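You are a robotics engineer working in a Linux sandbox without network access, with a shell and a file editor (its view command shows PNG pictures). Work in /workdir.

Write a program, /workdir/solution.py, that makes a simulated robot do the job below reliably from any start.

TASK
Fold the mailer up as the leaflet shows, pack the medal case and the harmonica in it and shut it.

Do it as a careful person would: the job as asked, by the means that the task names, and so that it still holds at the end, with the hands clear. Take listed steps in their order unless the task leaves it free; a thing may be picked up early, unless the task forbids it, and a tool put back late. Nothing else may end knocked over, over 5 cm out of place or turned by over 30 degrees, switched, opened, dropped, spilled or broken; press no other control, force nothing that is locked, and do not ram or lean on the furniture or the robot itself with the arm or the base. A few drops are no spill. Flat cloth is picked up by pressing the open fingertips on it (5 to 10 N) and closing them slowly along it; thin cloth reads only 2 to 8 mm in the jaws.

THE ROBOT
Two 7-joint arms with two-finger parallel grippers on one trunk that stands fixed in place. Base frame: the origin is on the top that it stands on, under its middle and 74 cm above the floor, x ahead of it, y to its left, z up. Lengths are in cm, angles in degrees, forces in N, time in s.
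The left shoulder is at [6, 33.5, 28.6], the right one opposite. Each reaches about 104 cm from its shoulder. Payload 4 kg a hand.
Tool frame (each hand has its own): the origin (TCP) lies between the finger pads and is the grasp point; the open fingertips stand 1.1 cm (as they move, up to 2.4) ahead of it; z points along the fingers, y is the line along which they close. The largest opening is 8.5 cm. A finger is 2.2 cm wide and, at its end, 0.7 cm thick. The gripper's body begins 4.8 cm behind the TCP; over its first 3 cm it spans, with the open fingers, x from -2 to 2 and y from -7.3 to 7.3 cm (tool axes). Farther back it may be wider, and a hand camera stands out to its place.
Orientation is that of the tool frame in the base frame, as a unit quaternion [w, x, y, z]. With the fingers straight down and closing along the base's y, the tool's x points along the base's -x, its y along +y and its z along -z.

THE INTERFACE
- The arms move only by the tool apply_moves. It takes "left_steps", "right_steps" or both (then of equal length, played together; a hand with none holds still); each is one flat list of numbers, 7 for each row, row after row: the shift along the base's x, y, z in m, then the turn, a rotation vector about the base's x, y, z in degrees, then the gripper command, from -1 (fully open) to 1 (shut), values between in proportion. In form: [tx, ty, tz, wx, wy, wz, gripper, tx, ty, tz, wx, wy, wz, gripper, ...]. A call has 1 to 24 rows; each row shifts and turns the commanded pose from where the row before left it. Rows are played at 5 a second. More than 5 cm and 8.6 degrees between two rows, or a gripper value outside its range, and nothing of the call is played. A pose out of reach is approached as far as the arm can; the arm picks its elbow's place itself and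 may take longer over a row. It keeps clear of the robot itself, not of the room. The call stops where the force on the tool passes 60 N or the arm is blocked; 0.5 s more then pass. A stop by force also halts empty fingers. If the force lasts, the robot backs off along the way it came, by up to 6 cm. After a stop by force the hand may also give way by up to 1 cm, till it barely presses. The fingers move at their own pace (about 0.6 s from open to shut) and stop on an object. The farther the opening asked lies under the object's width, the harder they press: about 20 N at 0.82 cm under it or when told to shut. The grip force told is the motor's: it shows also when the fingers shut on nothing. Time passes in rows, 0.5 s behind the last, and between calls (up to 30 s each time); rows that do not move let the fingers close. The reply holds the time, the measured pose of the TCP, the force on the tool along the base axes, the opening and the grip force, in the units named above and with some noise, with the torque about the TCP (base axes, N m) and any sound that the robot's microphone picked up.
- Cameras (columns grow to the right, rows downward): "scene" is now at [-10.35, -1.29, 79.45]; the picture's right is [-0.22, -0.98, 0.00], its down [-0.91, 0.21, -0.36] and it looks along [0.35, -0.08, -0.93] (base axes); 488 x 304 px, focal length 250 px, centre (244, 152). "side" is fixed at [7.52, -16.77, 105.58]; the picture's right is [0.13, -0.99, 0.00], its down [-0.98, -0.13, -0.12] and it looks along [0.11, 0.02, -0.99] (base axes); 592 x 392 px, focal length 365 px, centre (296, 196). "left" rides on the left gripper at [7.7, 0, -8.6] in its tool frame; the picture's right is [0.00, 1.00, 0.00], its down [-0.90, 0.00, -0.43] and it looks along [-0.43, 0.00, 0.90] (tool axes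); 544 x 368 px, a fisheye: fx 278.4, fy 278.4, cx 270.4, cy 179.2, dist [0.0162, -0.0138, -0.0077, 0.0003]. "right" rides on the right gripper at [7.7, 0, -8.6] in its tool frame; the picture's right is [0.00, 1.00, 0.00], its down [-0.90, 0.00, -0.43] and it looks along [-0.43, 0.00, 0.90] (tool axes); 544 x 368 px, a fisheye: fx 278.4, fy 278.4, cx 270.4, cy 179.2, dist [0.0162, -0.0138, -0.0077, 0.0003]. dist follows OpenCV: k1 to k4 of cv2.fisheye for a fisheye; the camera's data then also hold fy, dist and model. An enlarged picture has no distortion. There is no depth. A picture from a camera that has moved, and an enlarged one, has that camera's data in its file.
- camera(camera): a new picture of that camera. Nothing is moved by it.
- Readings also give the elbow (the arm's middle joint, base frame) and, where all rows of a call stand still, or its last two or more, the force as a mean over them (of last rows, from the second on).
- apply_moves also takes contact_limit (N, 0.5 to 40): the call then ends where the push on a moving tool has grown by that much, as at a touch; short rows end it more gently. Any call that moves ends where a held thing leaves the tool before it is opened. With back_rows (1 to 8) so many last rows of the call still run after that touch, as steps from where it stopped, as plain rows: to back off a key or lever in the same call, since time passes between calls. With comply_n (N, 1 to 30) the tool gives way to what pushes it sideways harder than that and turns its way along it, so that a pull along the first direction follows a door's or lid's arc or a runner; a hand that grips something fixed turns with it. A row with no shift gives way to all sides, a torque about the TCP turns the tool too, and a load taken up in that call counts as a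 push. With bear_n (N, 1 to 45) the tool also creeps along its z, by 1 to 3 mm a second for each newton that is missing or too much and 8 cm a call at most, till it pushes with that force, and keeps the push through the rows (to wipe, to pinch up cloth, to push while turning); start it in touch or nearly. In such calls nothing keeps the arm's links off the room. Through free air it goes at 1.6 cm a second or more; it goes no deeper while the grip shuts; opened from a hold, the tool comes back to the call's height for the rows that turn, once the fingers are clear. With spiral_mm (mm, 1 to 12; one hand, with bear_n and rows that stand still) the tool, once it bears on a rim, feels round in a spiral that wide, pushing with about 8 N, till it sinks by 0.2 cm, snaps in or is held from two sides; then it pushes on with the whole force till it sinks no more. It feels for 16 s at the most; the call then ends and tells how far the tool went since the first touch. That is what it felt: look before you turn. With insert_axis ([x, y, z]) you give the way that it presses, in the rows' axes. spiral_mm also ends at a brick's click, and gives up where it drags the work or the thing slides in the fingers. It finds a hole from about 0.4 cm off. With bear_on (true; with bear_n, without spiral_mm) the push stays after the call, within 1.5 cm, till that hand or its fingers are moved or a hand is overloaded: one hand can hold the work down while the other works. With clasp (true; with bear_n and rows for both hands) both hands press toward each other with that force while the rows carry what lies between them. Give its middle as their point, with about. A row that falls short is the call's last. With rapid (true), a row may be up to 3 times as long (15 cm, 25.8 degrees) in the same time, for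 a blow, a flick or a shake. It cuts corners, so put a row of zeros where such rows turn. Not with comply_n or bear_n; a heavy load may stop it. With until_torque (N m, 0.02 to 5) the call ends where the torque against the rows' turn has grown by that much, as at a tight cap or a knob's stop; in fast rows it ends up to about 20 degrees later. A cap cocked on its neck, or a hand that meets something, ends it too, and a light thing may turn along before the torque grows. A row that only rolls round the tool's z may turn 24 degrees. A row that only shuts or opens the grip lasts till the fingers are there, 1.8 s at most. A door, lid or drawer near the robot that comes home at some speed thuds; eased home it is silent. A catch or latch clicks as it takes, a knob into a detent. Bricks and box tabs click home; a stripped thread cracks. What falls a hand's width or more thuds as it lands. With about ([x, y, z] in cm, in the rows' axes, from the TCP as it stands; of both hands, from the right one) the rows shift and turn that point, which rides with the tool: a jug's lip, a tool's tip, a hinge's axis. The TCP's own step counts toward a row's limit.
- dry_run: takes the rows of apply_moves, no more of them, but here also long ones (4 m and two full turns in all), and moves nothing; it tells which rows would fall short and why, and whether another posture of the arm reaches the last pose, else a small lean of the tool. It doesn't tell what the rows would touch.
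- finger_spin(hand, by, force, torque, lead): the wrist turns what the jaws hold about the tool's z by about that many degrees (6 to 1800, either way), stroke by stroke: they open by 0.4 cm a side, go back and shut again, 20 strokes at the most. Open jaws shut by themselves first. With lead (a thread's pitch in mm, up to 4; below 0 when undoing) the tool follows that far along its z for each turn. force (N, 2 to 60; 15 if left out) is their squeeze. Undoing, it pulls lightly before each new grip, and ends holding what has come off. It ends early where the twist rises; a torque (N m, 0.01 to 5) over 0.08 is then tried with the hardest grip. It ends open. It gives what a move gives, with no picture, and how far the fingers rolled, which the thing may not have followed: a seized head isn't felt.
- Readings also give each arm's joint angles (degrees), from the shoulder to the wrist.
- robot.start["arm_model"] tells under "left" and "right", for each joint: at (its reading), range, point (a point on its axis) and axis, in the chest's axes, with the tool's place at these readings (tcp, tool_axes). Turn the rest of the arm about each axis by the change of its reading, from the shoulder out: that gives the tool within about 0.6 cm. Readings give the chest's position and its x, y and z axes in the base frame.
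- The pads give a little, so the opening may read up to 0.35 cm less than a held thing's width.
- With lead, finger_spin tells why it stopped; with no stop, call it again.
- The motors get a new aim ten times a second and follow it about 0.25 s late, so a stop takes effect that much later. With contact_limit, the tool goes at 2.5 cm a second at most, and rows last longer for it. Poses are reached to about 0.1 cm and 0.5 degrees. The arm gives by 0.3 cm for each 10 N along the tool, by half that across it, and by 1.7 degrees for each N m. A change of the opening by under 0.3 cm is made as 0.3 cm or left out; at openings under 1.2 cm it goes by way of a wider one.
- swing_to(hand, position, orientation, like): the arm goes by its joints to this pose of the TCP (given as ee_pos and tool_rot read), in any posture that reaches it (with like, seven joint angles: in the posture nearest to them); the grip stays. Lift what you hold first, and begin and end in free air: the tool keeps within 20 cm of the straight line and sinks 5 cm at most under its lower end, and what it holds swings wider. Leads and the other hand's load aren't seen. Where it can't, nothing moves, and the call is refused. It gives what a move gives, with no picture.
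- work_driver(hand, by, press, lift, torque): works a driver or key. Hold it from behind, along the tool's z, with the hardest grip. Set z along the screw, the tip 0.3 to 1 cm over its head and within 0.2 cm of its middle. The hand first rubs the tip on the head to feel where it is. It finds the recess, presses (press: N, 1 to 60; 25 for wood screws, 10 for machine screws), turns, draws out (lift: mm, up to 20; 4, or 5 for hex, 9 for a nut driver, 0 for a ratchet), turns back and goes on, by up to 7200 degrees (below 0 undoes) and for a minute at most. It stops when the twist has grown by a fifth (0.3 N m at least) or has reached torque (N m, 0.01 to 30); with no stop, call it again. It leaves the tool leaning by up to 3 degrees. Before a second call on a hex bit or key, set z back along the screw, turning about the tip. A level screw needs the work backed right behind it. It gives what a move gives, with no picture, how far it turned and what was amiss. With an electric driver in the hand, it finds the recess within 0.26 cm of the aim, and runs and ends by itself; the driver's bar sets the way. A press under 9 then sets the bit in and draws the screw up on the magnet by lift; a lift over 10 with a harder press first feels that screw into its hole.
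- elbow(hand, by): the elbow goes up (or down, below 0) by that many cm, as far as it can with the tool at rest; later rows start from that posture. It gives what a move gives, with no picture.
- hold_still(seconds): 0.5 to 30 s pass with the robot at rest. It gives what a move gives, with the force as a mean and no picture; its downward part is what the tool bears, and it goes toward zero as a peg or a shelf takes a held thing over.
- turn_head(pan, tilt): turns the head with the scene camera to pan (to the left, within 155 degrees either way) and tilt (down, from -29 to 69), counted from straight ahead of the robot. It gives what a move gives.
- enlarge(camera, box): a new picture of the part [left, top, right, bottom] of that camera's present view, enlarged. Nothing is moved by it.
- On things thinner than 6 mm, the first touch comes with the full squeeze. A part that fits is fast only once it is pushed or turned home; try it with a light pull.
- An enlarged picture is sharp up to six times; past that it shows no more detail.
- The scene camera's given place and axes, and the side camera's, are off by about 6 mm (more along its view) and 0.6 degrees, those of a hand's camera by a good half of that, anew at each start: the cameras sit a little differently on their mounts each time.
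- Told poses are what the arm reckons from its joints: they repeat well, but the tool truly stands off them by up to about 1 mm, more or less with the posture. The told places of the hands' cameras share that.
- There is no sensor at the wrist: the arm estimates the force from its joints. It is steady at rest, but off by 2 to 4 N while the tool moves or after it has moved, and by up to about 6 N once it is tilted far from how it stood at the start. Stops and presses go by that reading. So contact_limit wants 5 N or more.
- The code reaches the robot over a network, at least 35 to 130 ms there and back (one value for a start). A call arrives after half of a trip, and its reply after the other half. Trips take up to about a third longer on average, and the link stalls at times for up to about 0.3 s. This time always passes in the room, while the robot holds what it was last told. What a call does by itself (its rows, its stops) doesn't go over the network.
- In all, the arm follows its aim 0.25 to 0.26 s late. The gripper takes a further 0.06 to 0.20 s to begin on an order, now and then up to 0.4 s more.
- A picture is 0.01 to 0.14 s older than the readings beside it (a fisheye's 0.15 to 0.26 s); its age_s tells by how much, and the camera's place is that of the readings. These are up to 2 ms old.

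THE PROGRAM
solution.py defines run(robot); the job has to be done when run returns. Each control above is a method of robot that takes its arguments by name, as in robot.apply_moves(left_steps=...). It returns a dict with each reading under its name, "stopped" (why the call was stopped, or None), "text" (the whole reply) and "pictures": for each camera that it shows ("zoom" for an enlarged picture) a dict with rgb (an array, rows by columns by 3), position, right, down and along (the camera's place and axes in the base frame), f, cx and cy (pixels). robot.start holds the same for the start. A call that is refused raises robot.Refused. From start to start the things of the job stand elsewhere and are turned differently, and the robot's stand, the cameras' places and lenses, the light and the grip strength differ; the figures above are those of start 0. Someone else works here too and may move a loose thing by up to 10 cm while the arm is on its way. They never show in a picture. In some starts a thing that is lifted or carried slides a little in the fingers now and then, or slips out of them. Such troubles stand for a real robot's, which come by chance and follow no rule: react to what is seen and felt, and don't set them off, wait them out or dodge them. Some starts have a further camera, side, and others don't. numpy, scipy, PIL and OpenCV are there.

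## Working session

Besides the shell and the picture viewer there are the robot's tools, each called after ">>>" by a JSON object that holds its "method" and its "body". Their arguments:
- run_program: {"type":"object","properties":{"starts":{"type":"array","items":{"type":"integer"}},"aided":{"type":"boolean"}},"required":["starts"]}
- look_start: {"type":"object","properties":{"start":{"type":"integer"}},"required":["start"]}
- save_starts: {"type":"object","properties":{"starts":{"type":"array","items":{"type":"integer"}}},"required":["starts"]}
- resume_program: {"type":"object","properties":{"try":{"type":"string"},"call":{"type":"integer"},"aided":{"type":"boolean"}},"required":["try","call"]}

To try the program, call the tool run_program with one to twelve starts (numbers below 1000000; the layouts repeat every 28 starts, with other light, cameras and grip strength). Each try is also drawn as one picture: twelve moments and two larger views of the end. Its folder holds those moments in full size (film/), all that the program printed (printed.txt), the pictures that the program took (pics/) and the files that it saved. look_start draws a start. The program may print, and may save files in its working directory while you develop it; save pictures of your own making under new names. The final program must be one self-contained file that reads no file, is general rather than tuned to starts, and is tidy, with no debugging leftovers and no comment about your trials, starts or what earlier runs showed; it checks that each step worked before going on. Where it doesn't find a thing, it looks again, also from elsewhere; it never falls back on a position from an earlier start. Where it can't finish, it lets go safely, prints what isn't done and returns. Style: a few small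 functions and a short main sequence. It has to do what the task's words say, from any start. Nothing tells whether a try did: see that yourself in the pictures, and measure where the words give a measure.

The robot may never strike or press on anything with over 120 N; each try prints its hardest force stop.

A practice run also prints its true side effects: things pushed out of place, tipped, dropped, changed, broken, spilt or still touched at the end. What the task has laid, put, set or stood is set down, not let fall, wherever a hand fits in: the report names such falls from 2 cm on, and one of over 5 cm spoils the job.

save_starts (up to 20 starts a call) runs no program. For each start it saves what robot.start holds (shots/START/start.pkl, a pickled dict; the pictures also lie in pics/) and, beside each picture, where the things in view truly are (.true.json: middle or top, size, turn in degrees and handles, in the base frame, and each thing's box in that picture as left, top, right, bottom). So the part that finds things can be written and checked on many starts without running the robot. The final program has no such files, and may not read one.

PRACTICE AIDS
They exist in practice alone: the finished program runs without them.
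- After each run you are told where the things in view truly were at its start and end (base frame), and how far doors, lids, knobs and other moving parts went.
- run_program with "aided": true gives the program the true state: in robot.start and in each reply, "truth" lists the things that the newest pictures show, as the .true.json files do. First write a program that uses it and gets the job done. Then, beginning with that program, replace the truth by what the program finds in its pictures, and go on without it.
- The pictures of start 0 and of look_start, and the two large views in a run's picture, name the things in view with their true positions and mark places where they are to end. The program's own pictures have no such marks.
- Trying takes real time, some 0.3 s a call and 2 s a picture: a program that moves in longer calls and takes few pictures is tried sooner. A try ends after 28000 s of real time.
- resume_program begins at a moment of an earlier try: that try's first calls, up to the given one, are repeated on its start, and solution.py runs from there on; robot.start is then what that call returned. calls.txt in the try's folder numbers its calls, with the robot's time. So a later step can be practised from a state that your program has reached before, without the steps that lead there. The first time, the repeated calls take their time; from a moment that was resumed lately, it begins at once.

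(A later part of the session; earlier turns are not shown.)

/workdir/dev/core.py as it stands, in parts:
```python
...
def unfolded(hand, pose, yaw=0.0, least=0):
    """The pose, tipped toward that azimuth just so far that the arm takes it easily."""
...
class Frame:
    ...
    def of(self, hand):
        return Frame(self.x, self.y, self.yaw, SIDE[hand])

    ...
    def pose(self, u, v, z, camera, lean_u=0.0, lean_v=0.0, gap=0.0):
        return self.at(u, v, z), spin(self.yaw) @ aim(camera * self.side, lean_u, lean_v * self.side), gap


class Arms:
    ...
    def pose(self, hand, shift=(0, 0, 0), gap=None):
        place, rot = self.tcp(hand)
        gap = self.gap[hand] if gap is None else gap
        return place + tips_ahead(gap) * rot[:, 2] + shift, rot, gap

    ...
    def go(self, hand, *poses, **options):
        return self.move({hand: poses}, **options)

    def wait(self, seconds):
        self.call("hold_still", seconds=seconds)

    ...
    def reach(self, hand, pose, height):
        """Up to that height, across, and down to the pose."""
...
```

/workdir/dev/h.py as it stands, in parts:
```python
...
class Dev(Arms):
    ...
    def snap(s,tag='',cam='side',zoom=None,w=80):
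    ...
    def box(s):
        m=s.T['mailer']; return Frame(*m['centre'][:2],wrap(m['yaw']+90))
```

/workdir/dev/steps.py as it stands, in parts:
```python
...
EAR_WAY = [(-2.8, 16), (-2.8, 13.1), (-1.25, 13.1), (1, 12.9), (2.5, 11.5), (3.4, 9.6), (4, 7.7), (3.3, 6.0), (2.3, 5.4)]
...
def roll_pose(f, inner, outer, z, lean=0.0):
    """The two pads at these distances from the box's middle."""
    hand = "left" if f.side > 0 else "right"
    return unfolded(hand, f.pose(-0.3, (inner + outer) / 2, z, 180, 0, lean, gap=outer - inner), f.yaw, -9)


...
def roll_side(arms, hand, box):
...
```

```bash
cd /workdir && cat dev/h.py && cat dev/steps.py && cat dev/t.py && cat dev/mk dev/lg dev/mont
```

```text
import pickle,sys
def short(n): return ''.join(w[0] if w not in ('lid','left') else {'lid':'D','left':'L'}[w] for w in n.split()[1:]).upper()
LOG=open('log.txt','w')
def log(*a):
    print(*[np.round(x,1) if isinstance(x,(np.ndarray,float)) else x for x in a],file=LOG); LOG.flush()
class Dev(Arms):
    quiet=False; strict=True; last=[]
    def __init__(s,robot):
        super().__init__(robot); s.T={}; s.n=0; s.rec=[]; s.take(robot.start)
    def take(s,r):
        s.seen={t['name']:t for t in r.get('truth') or []} or getattr(s,'seen',{})
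        s.T.update(s.seen)
    def call(s,name,**k):
        s.n+=1; r=super().call(name,**k); s.take(r)
        if name in('apply_moves','swing_to','hold_still'):
            extra=[l for l in r['text'].split('\n') if l.strip() and not l.startswith(('t:','left_','right_','chest','head pan','stops so far')) and 'joints allow' not in l]
            hs=[h for h in SIDE if h+'_steps' in k or k.get('hand')==h]
            s.last=hs or s.last
            if extra or not s.quiet: log(f"#{s.n} t={r['t']:.0f}",*[f"{h[0]}{np.round(s.pose(h,gap=r[h+'_finger_gap'])[0],1).tolist()} F{[round(x) for x in r[h+'_wrist_force']]} g{r[h+'_finger_gap']:.1f} j{','.join(str(round(x)) for x in r[h+'_joint angles'])} sw{s.swivel(h):.0f}" for h in hs],*[e.replace('out of reach, approached as far as the arm can','OOR').replace('the force on the tool changed by as much as was asked; the commanded pose now lies on the row','touch')[:120] for e in extra])
        return r
    def move(s,paths,**k):
        for h,ps in paths.items():
            m=min(stretch(h,p[0],p[1]) for p in ps)
            if m<25: log('  ! stretch',h,m)
        ok=super().move(paths,**k)
        if not ok and s.strict and 'held thing' not in str(s.now['stopped']) and 'contact_limit' not in k: s.snap('ABORT'); raise SystemExit
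        return ok
    def snap(s,tag='',cam='side',zoom=None,w=80):
        if zoom is not None:
            p=s.robot.start['pictures'].get(cam) or s.call('camera',camera=cam)['pictures'][cam]; d=np.array(zoom)-p['position']
            u,v=p['cx']+p['f']*d@p['right']/(d@p['along']),p['cy']+p['f']*d@p['down']/(d@p['along'])
            r=s.call('enlarge',camera=cam,box=[int(u-w),int(v-w*.66),int(u+w),int(v+w*.66)])
        else: r=s.call('camera',camera=cam)
        if cam=='side' and zoom is None:
            seen=dict(s.seen); s.call('camera',camera='scene'); s.seen.update(seen)
        m=s.T.get('mailer'); st={short(n):round(t['now']) for n,t in sorted(s.T.items()) if 'now' in t and n.startswith('mailer')}
        st['box']=m and (*m['centre'],wrap(m['yaw']+90),m['tilt']); old=getattr(s,'st',{}); s.st=st
        log(f'#{s.n} SNAP',tag,' '.join(f'{k}={v}' for k,v in st.items() if old.get(k,0)!=v),*[f"{h[0]}F{[round(x) for x in s.now[h+'_wrist_force']]} g{s.now[h+'_finger_gap']:.1f}" for h in s.last if s.quiet])
        s.rec.append(dict(n=s.n,tag=tag,T=dict(s.seen),pics=r.get('pictures'),now={k:v for k,v in s.now.items() if k not in('pictures','truth')}))
        pickle.dump(s.rec,open('rec.pkl','wb'))
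        return r
    def swivel(s,h):
        p,R=s.tcp(h); e=p-30.95*R[:,2]-shoulder(h); e/=np.linalg.norm(e); up=UP-e*e[2]; up/=np.linalg.norm(up); d=vec(*s.now[h+'_elbow'])-shoulder(h)
        return SIDE[h]*np.degrees(np.arctan2(d@np.cross(up,e),d@up))
    def box(s):
        m=s.T['mailer']; return Frame(*m['centre'][:2],wrap(m['yaw']+90))


HALF_U, HALF_V, WALL, CARD = 5.65, 9.33, 6.27, 0.3
LID, TUCK = 10.96, 5.66


def own_side(box, hand):
    """The box's frame with v toward the side of the table that this hand comes from."""
    return Frame(box.x, box.y, box.yaw, SIDE[hand] * (1 if abs(box.yaw) < 90 else -1))


def polar(r, deg):
    return r * np.cos(np.radians(deg)), r * np.sin(np.radians(deg))


def by_finger(pose, other_toward):
    """The pose that puts one finger's tip, not the middle, at the place; the other finger lies toward that point."""
    tip, rot, gap = pose
    return tip + np.sign(rot[:, 1] @ (other_toward - tip)) * gap / 2 * rot[:, 1], rot, gap


def handle_pose(box, gap=0.0, deg=90):
    out, up = polar(2.75, deg)
    return box.pose(-HALF_U - out, 5.5, up + 0.15, -90, deg - 90, gap=gap)


def lift_front_wall(arms, box, hand):
    """Raise the flat front wall with one pad and end pinching it."""
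    f = own_side(box, hand)
    arms.hold(OTHER[hand], f.pose(2, -4.1, CARD, 0, gap=OPEN), 12, 38)

    def edge(deg, bite, lag=0.0, lean=-6, gap=4):
        out, up = polar(WALL - bite, deg)
        return by_finger(f.pose(-HALF_U - out, 5.5, up - lag, -90, lean, gap=gap), f.at(0, 0))

    arms.reach(hand, edge(0, -0.8), 10)
    arms.go(hand, *[edge(a, 1.1) for a in (0, 0, 0, 0, 1, 2, 4, 6, *range(9, 40, 3))], step=0.6, go_on=True)
    arms.snap('45', cam=hand)
    arms.go(hand, edge(39, -0.8), edge(28, -0.8), edge(17, -0.8, 1.4), step=1, go_on=True)
    arms.snap('17', cam=hand)
    push = [edge(a, np.interp(a, (20, 60), (0.4, 0)), np.interp(a, (50, 88), (1.3, 3.37)), np.interp(a, (30, 70), (-6, 0)), np.interp(a, (50, 88), (4, 2)))
            for a in (17, 20, *range(23, 89, 5))]
    arms.go(hand, *push, handle_pose(f, 0.3), handle_pose(f), handle_pose(f), handle_pose(f), step=0.6, go_on=True)
    return f


def carry(arms, hand, frames):
    return arms.go(hand, *[handle_pose(f) for f in frames], step=1.5, turn=5, go_on=True)


def turn_frames(f, hand, x_end, yaw_end):
    start = f.at(-HALF_U, 0)
    total = (SIDE[hand] * (yaw_end - f.yaw)) % 360
    frames = []
    for done in np.linspace(0, total, 30):
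        yaw = f.yaw + SIDE[hand] * done
        side_on = total - 90 + abs(yaw_end)
        x = np.interp(done, (0, side_on, total), (start[0], 22, x_end - HALF_U))
        y = np.interp(done, (0, side_on), (start[1], 0))
        du, dv = polar(HALF_U, yaw)
        frames.append(Frame(x + du, y + dv, wrap(yaw), f.side))
    return frames


def crease_front_wall(arms, hand, f):
    """Fold the pinched front wall far past upright, so that it stays up when it springs back."""
    arms.go(hand, *[handle_pose(f, 0, a) for a in (105, 120, 135, 145)], step=1, turn=6, go_on=True)
    arms.wait(8)
    arms.go(hand, *[handle_pose(f, 0, a) for a in (135, 120, 105, 86)], step=1, turn=6, go_on=True)
    let_go_of_wall(arms, hand, f)


def let_go_of_wall(arms, hand, f):
    arms.go(hand, *[handle_pose(f, 3.5, 86)] * 3, raised(handle_pose(f, 3.5, 86), 6), go_on=True)


def raised(pose, by):
    return pose[0] + by * UP, *pose[1:]


def behind_lid(f, deg, r, lag=0.0, lean=0.0):
    out, up = polar(r, deg)
    return f.pose(HALF_U + out + 1.1, 0, up - lag, 0, lean)


def crease_back_wall(arms, hand, box):
    f = box.of(hand)
    arms.hold(OTHER[hand], f.pose(0, -19.5, CARD, -90, gap=6), 9, 30)
    arms.reach(hand, behind_lid(f, 0, 24.2, 1.8), 12)
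    arms.go(hand, *[behind_lid(f, a, 22.5, 1.8) for a in range(0, 121, 4)], behind_lid(f, 122, 16), behind_lid(f, 122, 7.5),
            behind_lid(f, 135, 6.6), behind_lid(f, 144, 6), step=1.6, go_on=True)
    arms.snap('over')
    arms.wait(8)
    arms.go(hand, behind_lid(f, 120, 7.5), behind_lid(f, 100, 8, 0, 20), behind_lid(f, 80, 10, 0, 35), behind_lid(f, 65, 14, 0, 30),
            behind_lid(f, 65, 28, 0, 10), step=2, go_on=True)


def hold_floor(arms, hand, box):
    arms.hold(hand, box.of(hand).pose(-2.3, 9.3, CARD, 180, 5, gap=OPEN), 25, 38)


EAR_WAY = [(-2.8, 16), (-2.8, 13.1), (-1.25, 13.1), (1, 12.9), (2.5, 11.5), (3.4, 9.6), (4, 7.7), (3.3, 6.0), (2.3, 5.4)]


def ear_pose(hand, box, end, inward, v, z=2.4):
    """A shut finger low by the front (end -1) or back (end 1) ear; at the back the hand leans out, under the lid's wing."""
    f = box.of(hand)
    if end > 0:
        return unfolded(hand, f.pose(5.8 - inward, v, z + 0.4, 180, 0, 58), box.yaw, int(np.interp(inward, (-2, 2), (-16, 0))))
    return unfolded(hand, f.pose(inward - 5.8, v + 0.4, z - 0.4, 180), box.yaw, -3)


def fold_ear(arms, hand, box, end):
    way = [ear_pose(hand, box, end, *p) for p in EAR_WAY]
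    arms.reach(hand, way[0], 13)
    arms.go(hand, *way[1:6], step=1, go_on=True)
    arms.snap('ear85')
    arms.go(hand, *way[6:], step=1, go_on=True)
    arms.snap('ear155')
    arms.wait(8)
    arms.go(hand, *way[:4:-1], ear_pose(hand, box, end, 3.4, 12), step=1.5, go_on=True)
    arms.snap('ear')
    above, onto = (ear_pose(hand, box, end, 3.6, 8.3, z) for z in (8, 5.9))
    arms.go(hand, ear_pose(hand, box, end, 3.6, 12, 8), above, above, onto, onto, step=1, go_on=True)
    arms.snap('pressed')
    arms.go(hand, above, ear_pose(hand, box, end, 3.6, 16, 8), go_on=True)
    arms.snap('off')


def edge_pose(crease, length, deg, lag=0.0, lean=6.0, gap=4.0):
    """The outer pad at the edge of a flap that stands at deg; the crease's frame points out along the flat flap."""
    out, up = polar(length, deg)
    return by_finger(crease.pose(out, 0, up - lag, 90, lean, gap=gap), crease.at(-20, 0))


def prise(arms, hand, crease, bite=1.1):
    """Drag a flat flap's edge up with the pad, let it spring back, and bend it farther with the pad's face."""
    arms.reach(hand, edge_pose(crease, WALL + 0.8, 0), 10)
    arms.go(hand, *[edge_pose(crease, WALL - bite, a) for a in (0, 0, 0, 0, 1, 2, 4, 6, *range(9, 52, 3))], step=0.6, go_on=True)
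    arms.snap('p1')
    arms.go(hand, edge_pose(crease, WALL + 0.8, 51), edge_pose(crease, WALL + 0.8, 28), edge_pose(crease, WALL + 0.8, 8, 0.8), step=1, go_on=True)
    arms.snap('p2')
    arms.go(hand, *[edge_pose(crease, WALL - 0.5, a, np.interp(a, (40, 65), (0.65, 1.6))) for a in (8, 8, 10, *range(15, 71, 5))], step=0.6, go_on=True)
    arms.snap('p3')
    arms.go(hand, *[edge_pose(crease, WALL + 0.8, a, 1.6) for a in (70, 50, 25)], step=1.5, go_on=True)
    arms.snap('p4')


def roll_pose(f, inner, outer, z, lean=0.0):
    """The two pads at these distances from the box's middle."""
    hand = "left" if f.side > 0 else "right"
    return unfolded(hand, f.pose(-0.3, (inner + outer) / 2, z, 180, 0, lean, gap=outer - inner), f.yaw, -9)


def over_top(f, deg, outer, reach=4.0):
    """The inner finger on the inner wall, when that has been rolled by deg from upright."""
    (up, back), (rise, fall) = polar(0.68, deg / 2), polar(1, deg)
    v, z = HALF_V - back - reach * fall + 0.15 * rise, 6.45 + up + reach * rise + 0.15 * fall
    return roll_pose(f, v + np.interp(deg, (80, 100), (0.7, 0)), outer, z)


RAISE_WAY = [(23.5, 23.5, 0.7, 10), (22.4, 22.4, 0.7, 10), (21.4, 21.4, 1.6, 14), (20.3, 20.3, 3.1, 18), (17.6, 17.6, 5.7, 12),
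             (13.9, 14.5, 7.9, 0), (10.3, 13, 8.7, 0), (7.3, 11.5, 8.3, 0)]


def roll_side(arms, hand, box):
    f = box.of(hand)
    prise(arms, hand, f.beyond(0.6, 16.03, 90))
    way = [roll_pose(f, *p) for p in RAISE_WAY]
    arms.reach(hand, way[0], 5)
    for part in (way[1:4], way[4:5], way[5:6], way[6:7], way[7:]):
        arms.go(hand, *part, step=1.0, go_on=True)
        arms.snap('up')
    for part in (((80, 11.5), (95, 11.3)), ((110, 10.6),), ((125, 10), (140, 9.6), (150, 9.55)), ((160, 9.5), (170, 9.5)), ((180, 9.45),)):
        arms.go(hand, *[over_top(f, *p) for p in part], step=0.6, go_on=True)
        arms.snap(str(part[-1]))
    arms.go(hand, *[roll_pose(f, 8.95, 9.05, 2.45)] * 4, go_on=True)
    arms.snap('pinched')
    arms.go(hand, *[roll_pose(f, 7.5, 10.5, 2.45)] * 3, go_on=True)
    arms.snap('open')
def run(robot):
    s=Dev(robot); s.gap.update(left=8.5,right=0); s.quiet=True
    s.snap('0'); b=s.box(); P=lambda d,v,z: ear_pose('right',b,-1,d,v,z+.4)
    s.go('right',P(3.4,12,8),P(2.2,8.4,8),P(2.2,8.4,8))
    for hold in (0,8):
        s.go('right',P(2.2,8.4,6.3),P(2.2,8.4,6.3),P(4,8.4,5.75),P(4,8.4,5.75),step=.5,go_on=True); s.snap('dragged')
        if hold: s.wait(hold)
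        s.go('right',P(4,8.4,8),P(2.2,8.4,8)); s.snap('off')
    P=lambda d,v,z: ear_pose('right',b,1,d,v,z+.3)
    s.reach('right',P(2.2,16,8),13)
    s.go('right',P(2.2,8.0,8),P(2.2,8.0,8))
    for hold in (0,8):
        s.go('right',P(2.2,8,6.3),P(2.2,8,6.3),P(4,8,5.75),P(4,8,5.75),step=.5,go_on=True); s.snap('dragged')
        if hold: s.wait(hold)
        s.go('right',P(4,8,8),P(2.2,8,8)); s.snap('off')
    s.go('right',P(2.2,16,8)); s.snap('away')
    roll_side(s,'right',s.box())
#!/bin/sh
cd /workdir/dev; f=""; for a in "$@"; do f="$f $a.py"; done; cat core.py h.py $f > /workdir/solution.py
#!/bin/sh
d=$(ls -d /workdir/runs/* | sort -V | tail -1); cat $d/log.txt
#!/usr/bin/env python3
"""mont [-r run] [-w width] [-c cols] patterns...  -> v/a.png"""
import sys,glob,cv2,numpy as np,argparse,os
ap=argparse.ArgumentParser(); ap.add_argument('-r'); ap.add_argument('-w',type=int,default=600); ap.add_argument('-c',type=int,default=2); ap.add_argument('p',nargs='*')
a=ap.parse_args()
d=sorted(glob.glob('/workdir/runs/*'),key=lambda x:int(os.path.basename(x).split('_')[0]))[-1] if not a.r else glob.glob(f'/workdir/runs/{int(a.r):03d}_*')[0]
fs=[]
for p in a.p or ['']:
    if '/' in p: fs+=sorted(glob.glob(p))
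    else: fs+=[f for f in sorted(glob.glob(f'{d}/pics/*{p}*.png')) if p or not os.path.basename(f).startswith('000')]
h=int(a.w*.66); ims=[]
for f in fs:
    im=cv2.resize(cv2.imread(f),(a.w,h),interpolation=cv2.INTER_CUBIC); cv2.putText(im,os.path.basename(f)[:-4],(4,14),0,.5,(0,255,255),1); ims.append(im)
while len(ims)%a.c: ims.append(np.zeros_like(ims[0]))
cv2.imwrite('/workdir/v/a.png',np.vstack([np.hstack(ims[i:i+a.c]) for i in range(0,len(ims),a.c)]))
print(d,len(fs))
```

```bash
cd /workdir && cat dev/model.py dev/geo.py dev/cam.py && ls runs | tail -5 && cat runs/045*/log.txt && cat runs/045*/calls.txt | tail -70 && ls runs/045*/ runs/045*/pics | tail -80
```

```text
def mirrored(half):
    return [*half, *[(u, -v) for u, v in half[::-1]]]


def blank():
    """Each panel's parent, crease (a point on it and the way that the panel lies from it) and outline, all laid flat."""
    panels = {
        "floor": (None, (0, 0), (1, 0), mirrored([(-5.65, 9.33), (5.65, 9.33)])),
        "front": ("floor", (-5.65, 0), (-1, 0), mirrored([(-11.92, 9), (-5.65, 9)])),
        "back": ("floor", (5.65, 0), (1, 0), mirrored([(5.65, 9), (11.93, 9)])),
        "lid": ("back", (11.93, 0), (1, 0), mirrored([(11.93, 8.3), (22.89, 8.3)])),
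        "tuck": ("lid", (22.89, 0), (1, 0), mirrored([(22.89, 7.7), (26.8, 7.5), (27.95, 6.95), (28.5, 5.7)])),
    }
    ear = [(6, 9), (6, 14.1), (10.2, 14.1), (11.6, 11.7), (11.6, 9)]
    sides = {
        "front ear": ("front", 9, [(-u, v) for u, v in ear]),
        "back ear": ("back", 9, ear),
        "outer": ("floor", 9.33, [(-5.65, 9.33), (-5.65, 15.63), (5.65, 15.63), (5.65, 9.33)]),
        "top": ("outer", 15.63, [(-5.5, 15.63), (-5.5, 16.31), (5.5, 16.31), (5.5, 15.63)]),
        "inner": ("top", 16.31, [(-5.35, 16.31), (-4.95, 22.3), (4.95, 22.3), (5.35, 16.31)]),
        "wing": ("lid", 8.2, [(12, 8.2), (12.7, 10.1), (14.2, 11.8), (16.8, 13.45), (20.2, 13.45), (22.1, 8.2)]),
    }
    for side, sign in SIDE.items():
        for name, (parent, crease, outline) in sides.items():
            parent = parent if parent in panels else f"{side} {parent}"
            panels[f"{side} {name}"] = parent, (0, sign * crease), (0, sign), [(u, sign * v) for u, v in outline]
    return panels


PANELS = blank()


def folded(box, angles):
    """The corners of every panel in the base frame, with the creases at these angles."""
    placed, corners = {None: (spin(box.yaw), box.at(0, 0, 0.15))}, {}
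    for name, (parent, point, way, outline) in PANELS.items():
        turn = Rotation.from_rotvec(angles.get(name, 0) * vec(way[1], -way[0], 0), degrees=True).as_matrix()
        rot, place = placed[parent]
        placed[name] = rot @ turn, place + rot @ (vec(*point, 0) - turn @ vec(*point, 0))
        corners[name] = np.array(outline) @ placed[name][0][:, :2].T + placed[name][1]
    return corners
"""offline clearance checks"""
import numpy as np
exec(open('/workdir/dev/core.py').read()); exec(open('/workdir/dev/model.py').read())
def _box(x0,x1,y0,y1,z0,z1,d=.45):
    g=np.stack(np.meshgrid(*[np.linspace(a,b,max(2,int(abs(b-a)/d)+1)) for a,b in((x0,x1),(y0,y1),(z0,z1))],indexing='ij'),-1)
    m=np.ones(g.shape[:3],bool); m[1:-1,1:-1,1:-1]=False; return g[m]
def _cyl(r,z0,z1):
    a,z=np.meshgrid(np.linspace(0,6.283,40),np.arange(z0,z1,.6)); return np.stack([r*np.cos(a),r*np.sin(a),z],-1).reshape(-1,3)
_c={}
def hand(gap):
    gap=round(gap,1)
    if gap in _c: return _c[gap]
    t=tips_ahead(gap); h=gap/2; P={}
    fin=[_box(-1.1,1.1,h,h+.7,t-3.7,t,.35),_box(-1.1,1.1,h+.7,h+1.25,t-3.7,t-.9,.35)]
    link=[]
    for z in np.arange(t-3.7,-10,-.4):
        yo=np.interp(-z,[3.7-t,4.6-t,6.3,7.5,10],[h+1.6,h+3,6.3+1.1*gap/8.5,6.3+1.1*gap/8.5,3.75]); yi=np.interp(-z,[3.7-t,4.8],[h,min(h,1)]) if z>-4.8 else 0
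        link.append(_box(-2,2,yi,yo,z,z+.01))
    m=lambda L:np.vstack(L+[p*[1,-1,1] for p in L])
    P=dict(finger=m(fin),link=m(link),base=np.vstack([_cyl(3.75,-15,-8),_cyl(4.6,-31,-15)]),block=_box(-5.6,-3,-2.2,2.2,-12,-8),cam=np.vstack([_box(3,9.7,-2.2,2.2,-12,-8.3),_box(3,7.3,-4.6,4.6,-17.8,-15)]))
    _c[gap]={k:v-[0,0,t] for k,v in P.items()}; return _c[gap]
def pts(pose): return {k:pose[0]+v@pose[1].T for k,v in hand(pose[2]).items()}
def dist(P,poly):
    n=np.cross(poly[1]-poly[0],poly[2]-poly[1]); n/=np.linalg.norm(n); h=(P-poly[0])@n
    inside=np.ones(len(P),bool); best=np.full(len(P),1e9)
    for a,b in zip(poly,np.roll(poly,-1,0)):
        e=b-a; inside&=(P-a)@np.cross(n,e)>=0; t=np.clip((P-a)@e/(e@e),0,1); best=np.minimum(best,np.linalg.norm(P-a-t[:,None]*e,axis=1))
    return np.where(inside,abs(h),best).min()-.15
def near(pose,C,lim=.7,skip=()):
    out=[]
    for k,P in pts(pose).items():
        if P[:,2].min()<lim-.5 and k!='finger': out.append(f'{k}/table {P[:,2].min():.1f}')
        d=np.hypot(P[:,0],P[:,1]).min()-5.5
        if d<lim+.5: out.append(f'{k}/POST {d:.1f}')
        for n,poly in C.items():
            if (k,n) in skip or n in skip: continue
            d=dist(P,poly)
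            if d<lim: out.append(f'{k}/{n} {d:.1f}')
    return out
def hands(a,b):
    from scipy.spatial import cKDTree
    A=np.vstack(list(pts(a).values())); B=np.vstack(list(pts(b).values())); return cKDTree(A).query(B)[0].min()
def j6(h,pose):
    """rough range of joint 6 over elbow swivel, and j4"""
    w=pose[0]-33.3*pose[1][:,2]; s=shoulder(h); d=np.linalg.norm(w-s); a,b=42.08,31.43
    if d>a+b: return 'far'
    e=(w-s)/d; x=(a*a-b*b+d*d)/(2*d); r=np.sqrt(max(a*a-x*x,0)); up=UP-e*e[2]; up/=np.linalg.norm(up)
    f=(w-(s+x*e+r*up))/b; return round(d),round(np.degrees(np.arccos(f@pose[1][:,2])))
import numpy as np,cv2
def project(p,X):
    d=np.asarray(X,float)-p['position']; x,y,z=d@np.array(p['right']),d@np.array(p['down']),d@np.array(p['along'])
    if p.get('model')=='fisheye' or p.get('dist') is not None and len(p['dist'])==4:
        r=np.hypot(x,y)+1e-9; t=np.arctan2(r,z); k=p['dist']; td=t*(1+k[0]*t**2+k[1]*t**4+k[2]*t**6+k[3]*t**8)
        return np.stack([p['cx']+p['f']*td*x/r,p['cy']+p.get('fy',p['f'])*td*y/r],-1)
    return np.stack([p['cx']+p['f']*x/z,p['cy']+p['f']*y/z],-1)
def rect(p,x,y,yaw,S=14,u=(-15,31),v=(-25,25),z=.3):
    V,U=np.meshgrid(np.arange(v[1],v[0],-1/S),np.arange(u[1],u[0],-1/S)); c,s=np.cos(np.radians(yaw)),np.sin(np.radians(yaw))
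    q=project(p,np.dstack([x+c*U-s*V,y+s*U+c*V,0*U+z])).astype('f')
    return cv2.remap(np.ascontiguousarray(p['rgb'][:,:,::-1]),q[...,0],q[...,1],cv2.INTER_CUBIC)
041_start19
042_start19
043_start19
044_start19
045_start19
#2 SNAP 0 BW=76 FW=75 LBE=-4 LFE=-5 LWT=1 RBE=92 RFE=96 box=(21.4, 3.3, 0.2, 16.0, 0)
#6 SNAP dragged FW=92 RFE=98 rF[0, 2, 7] g0.0
#9 SNAP off FW=85 RFE=95 rF[1, 1, 2] g0.0
#12 SNAP dragged FW=92 RFE=96 rF[-5, 0, 16] g0.0
#16 SNAP off FW=85 rF[2, 1, 1] g0.0
#23 SNAP dragged D=10 RBE=93 rF[0, 0, 2] g0.0
#26 SNAP off  rF[0, -3, 0] g0.0
#29 SNAP dragged BW=78 RBE=92 rF[0, 0, 3] g0.0
#33 SNAP off  rF[0, -2, 2] g0.0
#36 SNAP away  rF[1, 0, 1] g0.0
#43 SNAP p1 RIW=45 RWT=3 box=(21.3, 3.4, 0.2, 16.0, 0) rF[4, -16, 16] g4.3
#46 SNAP p2 RIW=11 RWT=-3 rF[0, 0, 2] g4.0
#49 SNAP p3 RIW=54 ROW=4 RWT=13 rF[0, -3, 2] g4.1
#52 SNAP p4 RIW=24 ROW=1 RWT=1 rF[0, 2, 3] g4.0
#58 SNAP up RIW=41 ROW=6 RWT=7 rF[1, -1, 0] g0.0
#61 SNAP up RIW=50 ROW=18 RWT=12 rF[1, -2, 0] g0.0
#64 SNAP up RIW=62 ROW=40 RWT=13 rF[-1, 0, 1] g0.5
#67 SNAP up RIW=63 ROW=64 RWT=12 rF[2, 0, 2] g2.7
#70 SNAP up LFE=-4 RIW=64 ROW=84 RWT=11 rF[0, 0, 4] g4.2
#73 SNAP (95, 11.3) RBE=93 RFE=98 RIW=84 ROW=91 RWT=13 rF[0, -1, 4] g6.1
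#76 SNAP (110, 10.6) RIW=99 RWT=11 rF[0, 1, 3] g5.6
#79 SNAP (150, 9.55) RBE=90 RFE=92 RIW=130 ROW=90 RWT=17 rF[1, 4, 3] g3.0
#82 SNAP (170, 9.5) RFE=90 RIW=125 RWT=39 rF[0, 7, 9] g1.8
#83 t=258 r[23.5, -5.1, 2.7] F[-1, 2, 3] g1.3 j59,28,-6,134,40,15,92 sw4 stopped in row 1 (right hand): the held thing left the tool; the commanded pose is now the measured one
#85 SNAP (180, 9.45) RIW=124 RWT=50 rF[-1, 2, 3] g1.3
#88 SNAP pinched RIW=123 RWT=57 rF[-3, 6, 2] g0.9
#91 SNAP open RIW=119 RWT=47 rF[-1, 2, 0] g3.0
105 202.1 s camera
106 202.2 s camera
107 203.2 s apply_moves
108 203.2 s camera
109 203.3 s camera
110 205.9 s apply_moves
111 205.9 s camera
112 206.0 s camera
113 214.6 s hold_still
114 215.5 s apply_moves
115 215.6 s camera
116 215.7 s camera
117 216.8 s apply_moves
118 216.9 s camera
119 216.9 s camera
120 219.3 s apply_moves
121 221.6 s elbow
122 223.1 s apply_moves
123 228.4 s apply_moves
124 229.4 s apply_moves
125 229.5 s camera
126 229.6 s camera
127 232.0 s apply_moves
128 232.0 s camera
129 232.1 s camera
130 236.1 s apply_moves
131 236.1 s camera
132 236.2 s camera
133 238.0 s apply_moves
134 238.0 s camera
135 238.1 s camera
136 239.6 s apply_moves
137 240.4 s elbow
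138 242.0 s apply_moves
139 243.7 s apply_moves
140 243.8 s camera
141 243.9 s camera
142 245.2 s apply_moves
143 245.3 s camera
144 245.4 s camera
145 247.0 s apply_moves
146 247.1 s camera
147 247.1 s camera
148 248.3 s apply_moves
149 248.3 s camera
150 248.4 s camera
151 249.6 s apply_moves
152 249.7 s camera
153 249.7 s camera
154 251.3 s apply_moves
155 251.4 s camera
156 251.4 s camera
157 252.9 s apply_moves
158 253.0 s camera
159 253.1 s camera
160 255.2 s apply_moves
161 255.2 s camera
162 255.3 s camera
163 256.3 s apply_moves
164 256.4 s camera
165 256.4 s camera
166 257.9 s apply_moves
167 257.9 s camera
168 258.0 s camera
169 259.4 s apply_moves
170 259.5 s camera
171 259.5 s camera
172 261.6 s apply_moves
173 261.6 s camera
174 261.7 s camera
132_side.json
132_side.png
133_scene.json
133_scene.png
135_side.json
135_side.png
136_scene.json
136_scene.png
139_side.json
139_side.png
140_scene.json
140_scene.png
142_side.json
142_side.png
143_scene.json
143_scene.png
150_side.json
150_side.png
151_scene.json
151_scene.png
153_side.json
153_side.png
154_scene.json
154_scene.png
156_side.json
156_side.png
157_scene.json
157_scene.png
159_side.json
159_side.png
160_scene.json
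160_scene.png
165_side.json
165_side.png
166_scene.json
166_scene.png
168_side.json
168_side.png
169_scene.json
169_scene.png
171_side.json
171_side.png
172_scene.json
172_scene.png
174_side.json
174_side.png
175_scene.json
175_scene.png
177_side.json
177_side.png
178_scene.json
178_scene.png
180_side.json
180_side.png
181_scene.json
181_scene.png
183_side.json
183_side.png
184_scene.json
184_scene.png
186_side.json
186_side.png
187_scene.json
187_scene.png
189_side.json
189_side.png
190_scene.json
190_scene.png
192_side.json
192_side.png
193_scene.json
193_scene.png
195_side.json
195_side.png
196_scene.json
196_scene.png
198_side.json
198_side.png
199_scene.json
199_scene.png
```

```bash
cd /workdir && tail -25 runs/045*/calls.txt; cat runs/045*/printed.txt | tail -20; ls runs/045*/; dev/mont -w 600 -c 2 198_side 199_scene 195_side 196_scene
```

```text
150 248.4 s camera
151 249.6 s apply_moves
152 249.7 s camera
153 249.7 s camera
154 251.3 s apply_moves
155 251.4 s camera
156 251.4 s camera
157 252.9 s apply_moves
158 253.0 s camera
159 253.1 s camera
160 255.2 s apply_moves
161 255.2 s camera
162 255.3 s camera
163 256.3 s apply_moves
164 256.4 s camera
165 256.4 s camera
166 257.9 s apply_moves
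167 257.9 s camera
168 258.0 s camera
169 259.4 s apply_moves
170 259.5 s camera
171 259.5 s camera
172 261.6 s apply_moves
173 261.6 s camera
174 261.7 s camera
calls.txt
film
film.png
log.txt
pics
printed.txt
rec.pkl
solution.py
/workdir/runs/045_start19 4
```

View /workdir/v/a.png

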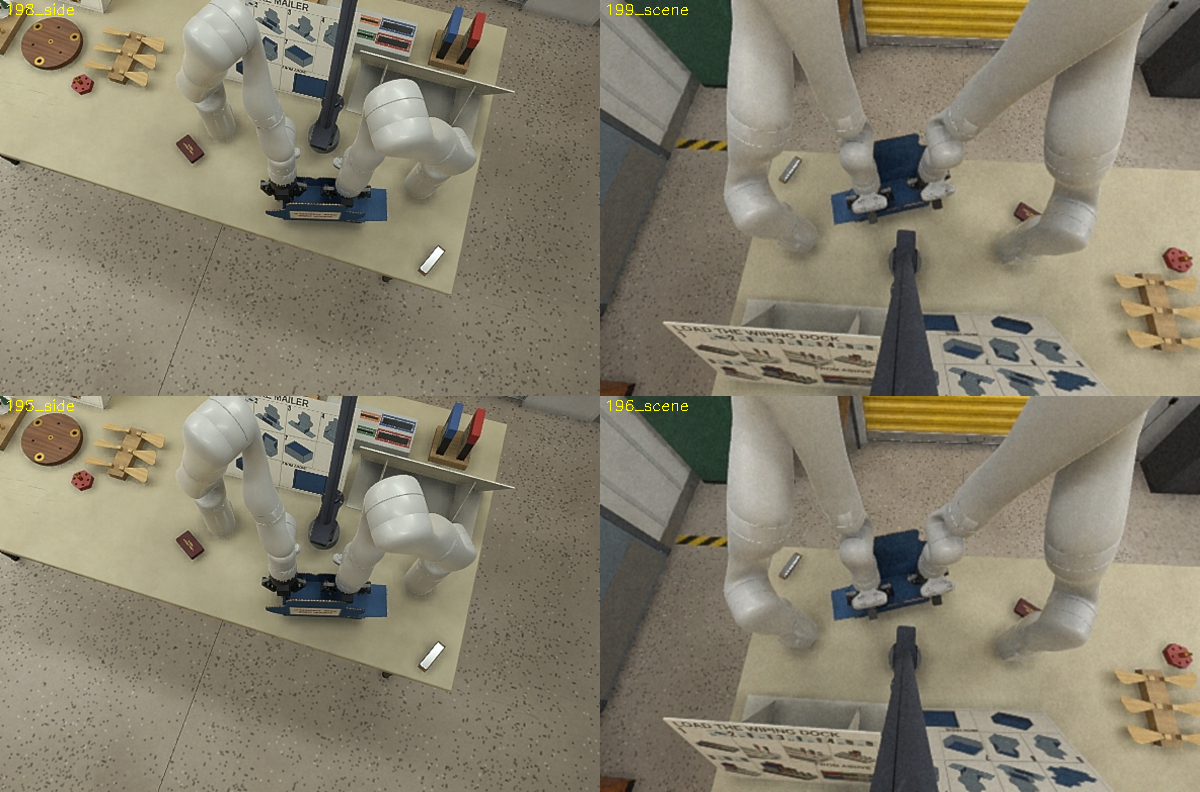

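```bash
cd /workdir && cat > dev/t.py <<'E'
def run(robot):
    s=Dev(robot); s.gap.update(left=8.5,right=0); s.quiet=True
    s.snap('0'); f=s.box().of('right'); H='right'
    for z in (2.0,1.5,1.0):
        s.go(H,*[roll_pose(f,9,9,z)]*3,step=.3,go_on=True); s.snap('down%s'%z)
    s.wait(5); s.snap('w')
    s.go(H,*[roll_pose(f,7.5,10.5,1.0)]*3,go_on=True); s.snap('open')
E
dev/mk steps t
```

```text
(no output)
```

>>> {"method": "resume_program", "body": {"try": "045_start19", "call": 169, "aided": true}}

```text
start 19: the program ran to its end; ended at 272 s after 17 calls; force stops 0; side effects: kb box is still touched; kb box right inner is still touched; kb box left side is still touched; picture: runs/046_start19/film.png
truly, at the start (base frame, cm): mailer middle [20.2, -0.4, 0.2], turned 63.0 degrees; medal case middle [16.4, -39.7, 1.0], turned -122.0 degrees; mailer inside top [19.9, -0.2, 0.3], turned 63.0 degrees; harmonica middle [28.0, 41.8, 1.0], turned 156.0 degrees; mailer right front ear middle [33.2, 5.8, 0.2], turned to -0.0 degrees (shut 90.0, open 0.0); mailer right inner wall middle [29.1, 16.8, 0.2], turned to 0.0 degrees (shut 90.0, open 0.0); mailer right wall top middle [27.5, 13.8, 0.2], turned to 0.0 degrees (shut 90.0, open 0.0); mailer right outer wall middle [25.9, 10.7, 0.2], turned to -0.0 degrees (shut 90.0, open 0.0); mailer front wall middle [28.0, -4.4, 0.2], turned to 0.0 degrees (shut 90.0, open 0.0); mailer right back ear middle [17.8, 13.8, 0.2], turned to 0.0 degrees (shut 90.0, open 0.0); fan vane middle [-1.5, -78.7, 3.0], turned -90.0 degrees; fan vane middle [-1.5, -66.3, 3.0], turned 90.0 degrees; mailer back wall middle [12.4, 3.6, 0.2], turned to -0.0 degrees (shut 90.0, open 0.0); mailer right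 lid wing middle [9.5, 16.9, 0.2], turned to 0.0 degrees (shut 90.0, open 0.0)
truly, at the end (base frame, cm): mailer middle [21.3, 3.4, 0.2], turned -74.0 degrees; medal case middle [16.4, -39.7, 1.0], turned -122.0 degrees; mailer inside top [21.7, 3.5, 0.3], turned -74.0 degrees; harmonica middle [28.0, 41.8, 1.0], turned 156.0 degrees; mailer right outer wall middle [23.8, -5.6, 3.3], turned to 89.9 degrees (shut 90.0, open 0.0); mailer right inner wall middle [23.5, -4.6, 3.8], turned to 116.0 degrees (shut 90.0, open 0.0); mailer right front ear middle [20.4, -6.2, 3.4], turned to 89.5 degrees (shut 90.0, open 0.0); mailer right wall top middle [23.7, -5.3, 6.7], turned to 54.2 degrees (shut 90.0, open 0.0); mailer left outer wall middle [17.9, 15.4, 0.1], turned to -0.1 degrees (shut 90.0, open 0.0); mailer right back ear middle [27.2, -4.3, 3.5], turned to 89.5 degrees (shut 90.0, open 0.0); mailer left front ear middle [12.3, 12.8, 3.1], turned to -4.5 degrees (shut 90.0, open 0.0); mailer left wall top middle [17.0, 18.8, 0.1], turned to 0.9 degrees (shut 90.0, open 0.0); mailer left back ear middle [24.2, 16.1, 3.1], turned to -4.3 degrees (shut 90.0, open 0.0); mailer front wall middle [15.6, 1.8, 3.3], turned to 85.1 degrees (shut 90.0, open 0.0); mailer left inner wall middle [16.0, 22.1, 0.2], turned to -0.0 degrees (shut 90.0, open 0.0); mailer right lid wing middle [30.3, -5.0, 11.9], turned to 0.1 degrees (shut 90.0, open 0.0)
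truly, parts that move: mailer right front ear turns from 90 (shut) to 0 (open) degrees: -0 at the start, -0 to 98 on the way, 89.5 at the end; mailer right inner wall turns from 90 (shut) to 0 (open) degrees: 0 at the start, 0 to 129.5 on the way, 116 at the end; mailer right wall top turns from 90 (shut) to 0 (open) degrees: 0 at the start, -2.6 to 62.6 on the way, 54.2 at the end; mailer right outer wall turns from 90 (shut) to 0 (open) degrees: -0 at the start, -0.1 to 90.9 on the way, 89.9 at the end; mailer front wall turns from 90 (shut) to 0 (open) degrees: 0 at the start, 0 to 92.4 on the way, 85.1 at the end; mailer right back ear turns from 90 (shut) to 0 (open) degrees: 0 at the start, 0 to 92.8 on the way, 89.5 at the end; mailer back wall turns from 90 (shut) to 0 (open) degrees: -0 at the start, -0 to 78.4 on the way, 78.4 at the end; mailer right lid wing turns from 90 (shut) to 0 (open) degrees: 0 at the start, 0 to 0.1 on the way, 0.1 at the end
```

```bash
cd /workdir && dev/lg
```

```text
#2 SNAP 0 FW=85 LBE=-4 LFE=-4 LWT=1 RBE=90 RFE=90 RIW=122 ROW=90 RWT=57 box=(21.3, 3.4, 0.2, 16.0, 0)
#5 SNAP down2.0 RIW=121 RWT=58 rF[-2, 4, 17] g0.9
#8 SNAP down1.5 RIW=120 RWT=60 rF[-3, 2, 30] g0.9
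#11 SNAP down1.0 RIW=119 rF[-1, -1, 32] g0.9
#14 SNAP w RIW=117 RWT=63 rF[-1, -1, 31] g0.9
#17 SNAP open RIW=116 RWT=54 rF[0, 2, 1] g3.0
```

```bash
cd /workdir && python3 - <<'E'
s=open('dev/steps.py').read()
a=s.index("def ear_pose"); b=s.index("def edge_pose")
s=s[:a]+'''WALL_PUSH = [(3.4, 13.1), (-3.4, 13.1), (-3.4, 8.0), (-0.7, 8.0), (-0.7, 8.0), (-3.4, 8.0), (-3.4, 16)]


def ear_pose(hand, box, end, inward, v, z=2.8):
    """A shut finger low by the front (end -1) or back (end 1) ear; at the back the hand leans out, under the lid's wing."""
    f = box.of(hand)
    if end > 0:
        return unfolded(hand, f.pose(5.8 - inward, v, z, 180, 0, 58), box.yaw, int(np.interp(inward, (-2, 2), (-16, 0))))
    return unfolded(hand, f.pose(inward - 5.8, v + 0.4, z + 0.2, 180), box.yaw, -3)


def fold_ear(arms, hand, box, end):
    way = [ear_pose(hand, box, end, *p) for p in EAR_WAY]
    arms.reach(hand, way[0], 13)
    arms.go(hand, *way[1:], step=1, go_on=True)
    arms.snap('ear155')
    arms.wait(8)
    arms.go(hand, *way[:4:-1], *[ear_pose(hand, box, end, *p) for p in WALL_PUSH], step=1.5, go_on=True)
    arms.snap('ear')


'''+s[b:]
open('dev/steps.py','w').write(s)
E
cat > dev/t.py <<'E'
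def run(robot):
    s=Dev(robot); s.gap.update(left=8.5,right=0); s.quiet=True
    s.snap('0'); b=s.box(); H='right'
    W=[ear_pose(H,b,1,*p) for p in WALL_PUSH]
    s.go(H,ear_pose(H,b,1,2.2,16,3),*W[1:5],step=1.5); s.snap('pushed')
    s.go(H,*W[5:],step=1.5); s.snap('off')
    roll_side(s,H,s.box())
E
dev/mk steps t
```

```text
(no output)
```

>>> {"method": "resume_program", "body": {"try": "045_start19", "call": 119, "aided": true}}

```text
start 19: the program ran to its end; ended at 268 s after 63 calls; force stops 0; side effects: kb box is still touched; kb box right side is still touched; kb box right inner is still touched; kb box left side is still touched; picture: runs/047_start19/film.png
truly, at the start (base frame, cm): mailer middle [20.2, -0.4, 0.2], turned 63.0 degrees; medal case middle [16.4, -39.7, 1.0], turned -122.0 degrees; mailer inside top [19.9, -0.2, 0.3], turned 63.0 degrees; harmonica middle [28.0, 41.8, 1.0], turned 156.0 degrees; mailer right front ear middle [33.2, 5.8, 0.2], turned to -0.0 degrees (shut 90.0, open 0.0); mailer right inner wall middle [29.1, 16.8, 0.2], turned to 0.0 degrees (shut 90.0, open 0.0); mailer right wall top middle [27.5, 13.8, 0.2], turned to 0.0 degrees (shut 90.0, open 0.0); mailer right outer wall middle [25.9, 10.7, 0.2], turned to -0.0 degrees (shut 90.0, open 0.0); mailer front wall middle [28.0, -4.4, 0.2], turned to 0.0 degrees (shut 90.0, open 0.0); mailer right back ear middle [17.8, 13.8, 0.2], turned to 0.0 degrees (shut 90.0, open 0.0); fan vane middle [-1.5, -78.7, 3.0], turned -90.0 degrees; fan vane middle [-1.5, -66.3, 3.0], turned 90.0 degrees; mailer back wall middle [12.4, 3.6, 0.2], turned to -0.0 degrees (shut 90.0, open 0.0); mailer right lid wing middle [9.5, 16.9, 0.2], turned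 to 0.0 degrees (shut 90.0, open 0.0)
truly, at the end (base frame, cm): mailer middle [21.1, 3.4, 0.2], turned -75.0 degrees; medal case middle [16.4, -39.7, 1.0], turned -122.0 degrees; mailer inside top [21.5, 3.5, 0.3], turned -75.0 degrees; harmonica middle [28.0, 41.8, 1.0], turned 156.0 degrees; mailer right wall top middle [23.5, -5.5, 6.8], turned to 28.7 degrees (shut 90.0, open 0.0); mailer right inner wall middle [22.9, -3.4, 4.7], turned to 110.8 degrees (shut 90.0, open 0.0); mailer right outer wall middle [23.5, -5.6, 3.3], turned to 89.4 degrees (shut 90.0, open 0.0); mailer left outer wall middle [17.8, 15.5, 0.1], turned to -0.1 degrees (shut 90.0, open 0.0); mailer right front ear middle [20.1, -6.0, 3.4], turned to 94.8 degrees (shut 90.0, open 0.0); mailer left front ear middle [12.2, 12.9, 3.1], turned to -4.5 degrees (shut 90.0, open 0.0); mailer right back ear middle [27.6, -4.2, 3.9], turned to 89.3 degrees (shut 90.0, open 0.0); mailer left wall top middle [16.9, 18.8, 0.1], turned to 0.9 degrees (shut 90.0, open 0.0); mailer left back ear middle [24.7, 16.3, 2.9], turned to -4.3 degrees (shut 90.0, open 0.0); mailer front wall middle [15.4, 1.8, 3.3], turned to 84.8 degrees (shut 90.0, open 0.0); mailer left inner wall middle [16.0, 22.1, 0.2], turned to -0.0 degrees (shut 90.0, open 0.0); mailer back wall middle [27.6, 5.2, 3.1], turned to 69.6 degrees (shut 90.0, open 0.0)
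truly, parts that move: mailer right front ear turns from 90 (shut) to 0 (open) degrees: -0 at the start, -0 to 100.4 on the way, 94.8 at the end; mailer right inner wall turns from 90 (shut) to 0 (open) degrees: 0 at the start, 0 to 120.3 on the way, 110.8 at the end; mailer right wall top turns from 90 (shut) to 0 (open) degrees: 0 at the start, -2.5 to 28.7 on the way, 28.7 at the end; mailer right outer wall turns from 90 (shut) to 0 (open) degrees: -0 at the start, -0.1 to 91.1 on the way, 89.4 at the end; mailer front wall turns from 90 (shut) to 0 (open) degrees: 0 at the start, 0 to 92.4 on the way, 84.8 at the end; mailer right back ear turns from 90 (shut) to 0 (open) degrees: 0 at the start, 0 to 92.8 on the way, 89.3 at the end; mailer back wall turns from 90 (shut) to 0 (open) degrees: -0 at the start, -0 to 78.4 on the way, 69.6 at the end; mailer right lid wing turns from 90 (shut) to 0 (open) degrees: 0 at the start, 0 to 38.5 on the way, 17.5 at the end
```

```bash
cd /workdir && dev/lg
```

```text
#2 SNAP 0 BW=78 FW=85 LBE=-4 LFE=-5 LWT=1 RBE=92 box=(21.4, 3.3, 0.2, 16.0, 0)
#5 SNAP pushed BW=77 LOW=1 RFE=96 RDW=38 box=(21.1, 3.4, 0.2, 15.0, 1) rF[13, -6, 3] g0.0
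#8 SNAP off BW=69 LOW=0 RDW=18 box=(21.1, 3.4, 0.2, 15.0, 0) rF[2, -1, 4] g0.0
#15 SNAP p1 RIW=47 RWT=2 box=(21.0, 3.4, 0.2, 15.0, 0) rF[4, -16, 15] g4.3
#18 SNAP p2 RIW=11 RWT=-2 rF[0, 2, 2] g4.1
#21 SNAP p3 RIW=51 ROW=6 RWT=13 rF[1, -2, 2] g4.1
#24 SNAP p4 RIW=23 ROW=1 RWT=1 rF[0, 1, 4] g4.0
#30 SNAP up LFE=-4 RIW=40 ROW=6 RWT=8 rF[0, 0, 0] g0.0
#33 SNAP up RIW=52 ROW=18 RWT=13 rF[1, -1, 0] g0.0
#36 SNAP up RIW=62 ROW=41 RWT=12 rF[2, 0, 3] g0.5
#39 SNAP up ROW=66 RWT=11 box=(21.1, 3.4, 0.2, 15.0, 0) rF[1, -1, 4] g2.7
#42 SNAP up RIW=63 ROW=86 rF[0, 0, 4] g4.2
#45 SNAP (95, 11.3) RBE=93 RFE=100 RIW=84 ROW=91 RWT=13 rF[2, 0, 3] g6.2
#48 SNAP (110, 10.6) RFE=99 RIW=98 RWT=12 rF[2, 2, 3] g5.6
#51 SNAP (150, 9.55) RBE=90 RFE=97 RIW=119 ROW=90 RWT=14 rF[-3, 1, 28] g3.4
#54 SNAP (170, 9.5) RBE=89 RFE=96 RIW=116 RWT=21 rF[-7, 8, 35] g3.3
#57 SNAP (180, 9.45) RFE=95 RIW=115 RWT=24 rF[-8, 11, 36] g3.3
#60 SNAP pinched RIW=114 RWT=27 rF[-8, 12, 34] g3.2
#63 SNAP open BW=70 RIW=111 ROW=89 RWT=29 rF[-6, 8, 34] g3.3
```

```bash
cd /workdir && cat > dev/t.py <<'E'
def run(robot):
    s=Dev(robot); s.gap.update(left=8.5,right=0); s.quiet=True
    s.snap('0'); b=s.box(); H='right'
    P=lambda d,v,z: ear_pose(H,b,1,d,v,z)
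    s.go(H,P(2.2,8,8.5),P(2.0,8,8.5))
    s.go(H,P(2.0,8,6.4),P(2.0,8,6.4),step=.5,go_on=True); s.snap('on')
    s.go(H,P(3.8,8,5.85),P(3.8,8,5.85),step=.5,go_on=True); s.snap('dragged')
    s.go(H,P(3.8,8,8.5),P(2.2,16,8.5)); s.snap('away')
    if s.st['BW']>82: roll_side(s,H,s.box())
E
dev/mk steps t
```

```text
(no output)
```

>>> {"method": "resume_program", "body": {"try": "045_start19", "call": 119, "aided": true}}

```text
start 19: the program ran to its end; ended at 268 s after 67 calls; force stops 0; side effects: kb box is still touched; kb box right inner is still touched; kb box left side is still touched; picture: runs/048_start19/film.png
truly, at the start (base frame, cm): mailer middle [20.2, -0.4, 0.2], turned 63.0 degrees; medal case middle [16.4, -39.7, 1.0], turned -122.0 degrees; mailer inside top [19.9, -0.2, 0.3], turned 63.0 degrees; harmonica middle [28.0, 41.8, 1.0], turned 156.0 degrees; mailer right front ear middle [33.2, 5.8, 0.2], turned to -0.0 degrees (shut 90.0, open 0.0); mailer right inner wall middle [29.1, 16.8, 0.2], turned to 0.0 degrees (shut 90.0, open 0.0); mailer right wall top middle [27.5, 13.8, 0.2], turned to 0.0 degrees (shut 90.0, open 0.0); mailer right outer wall middle [25.9, 10.7, 0.2], turned to -0.0 degrees (shut 90.0, open 0.0); mailer front wall middle [28.0, -4.4, 0.2], turned to 0.0 degrees (shut 90.0, open 0.0); mailer right back ear middle [17.8, 13.8, 0.2], turned to 0.0 degrees (shut 90.0, open 0.0); fan vane middle [-1.5, -78.7, 3.0], turned -90.0 degrees; fan vane middle [-1.5, -66.3, 3.0], turned 90.0 degrees; mailer back wall middle [12.4, 3.6, 0.2], turned to -0.0 degrees (shut 90.0, open 0.0); mailer right lid wing middle [9.5, 16.9, 0.2], turned to 0.0 degrees (shut 90.0, open 0.0)
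truly, at the end (base frame, cm): mailer middle [21.3, 3.4, 0.2], turned -74.0 degrees; medal case middle [16.4, -39.7, 1.0], turned -122.0 degrees; mailer inside top [21.7, 3.5, 0.3], turned -74.0 degrees; harmonica middle [28.0, 41.8, 1.0], turned 156.0 degrees; mailer right inner wall middle [23.5, -4.5, 3.9], turned to 120.0 degrees (shut 90.0, open 0.0); mailer right outer wall middle [23.8, -5.6, 3.3], turned to 89.8 degrees (shut 90.0, open 0.0); mailer right wall top middle [23.7, -5.4, 6.7], turned to 46.7 degrees (shut 90.0, open 0.0); mailer right front ear middle [20.4, -6.2, 3.4], turned to 89.5 degrees (shut 90.0, open 0.0); mailer left outer wall middle [17.9, 15.4, 0.1], turned to -0.1 degrees (shut 90.0, open 0.0); mailer right back ear middle [27.0, -4.4, 3.4], turned to 89.5 degrees (shut 90.0, open 0.0); mailer left front ear middle [12.3, 12.8, 3.1], turned to -4.5 degrees (shut 90.0, open 0.0); mailer left wall top middle [17.0, 18.8, 0.1], turned to 0.9 degrees (shut 90.0, open 0.0); mailer left back ear middle [24.0, 16.1, 3.1], turned to -4.3 degrees (shut 90.0, open 0.0); mailer right lid wing middle [29.8, -5.2, 12.0], turned to -0.9 degrees (shut 90.0, open 0.0); mailer front wall middle [15.6, 1.8, 3.3], turned to 85.3 degrees (shut 90.0, open 0.0); mailer left inner wall middle [16.0, 22.1, 0.2], turned to -0.0 degrees (shut 90.0, open 0.0)
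truly, parts that move: mailer right front ear turns from 90 (shut) to 0 (open) degrees: -0 at the start, -0 to 96.1 on the way, 89.5 at the end; mailer right inner wall turns from 90 (shut) to 0 (open) degrees: 0 at the start, 0 to 138.1 on the way, 120 at the end; mailer right wall top turns from 90 (shut) to 0 (open) degrees: 0 at the start, -2.5 to 57.7 on the way, 46.7 at the end; mailer right outer wall turns from 90 (shut) to 0 (open) degrees: -0 at the start, -0.1 to 90.8 on the way, 89.8 at the end; mailer front wall turns from 90 (shut) to 0 (open) degrees: 0 at the start, 0 to 85.4 on the way, 85.3 at the end; mailer right back ear turns from 90 (shut) to 0 (open) degrees: 0 at the start, 0 to 95.2 on the way, 89.5 at the end; mailer back wall turns from 90 (shut) to 0 (open) degrees: -0 at the start, -0 to 84.8 on the way, 84.7 at the end; mailer right lid wing turns from 90 (shut) to 0 (open) degrees: 0 at the start, -0.9 to 0.1 on the way, -0.9 at the end
```

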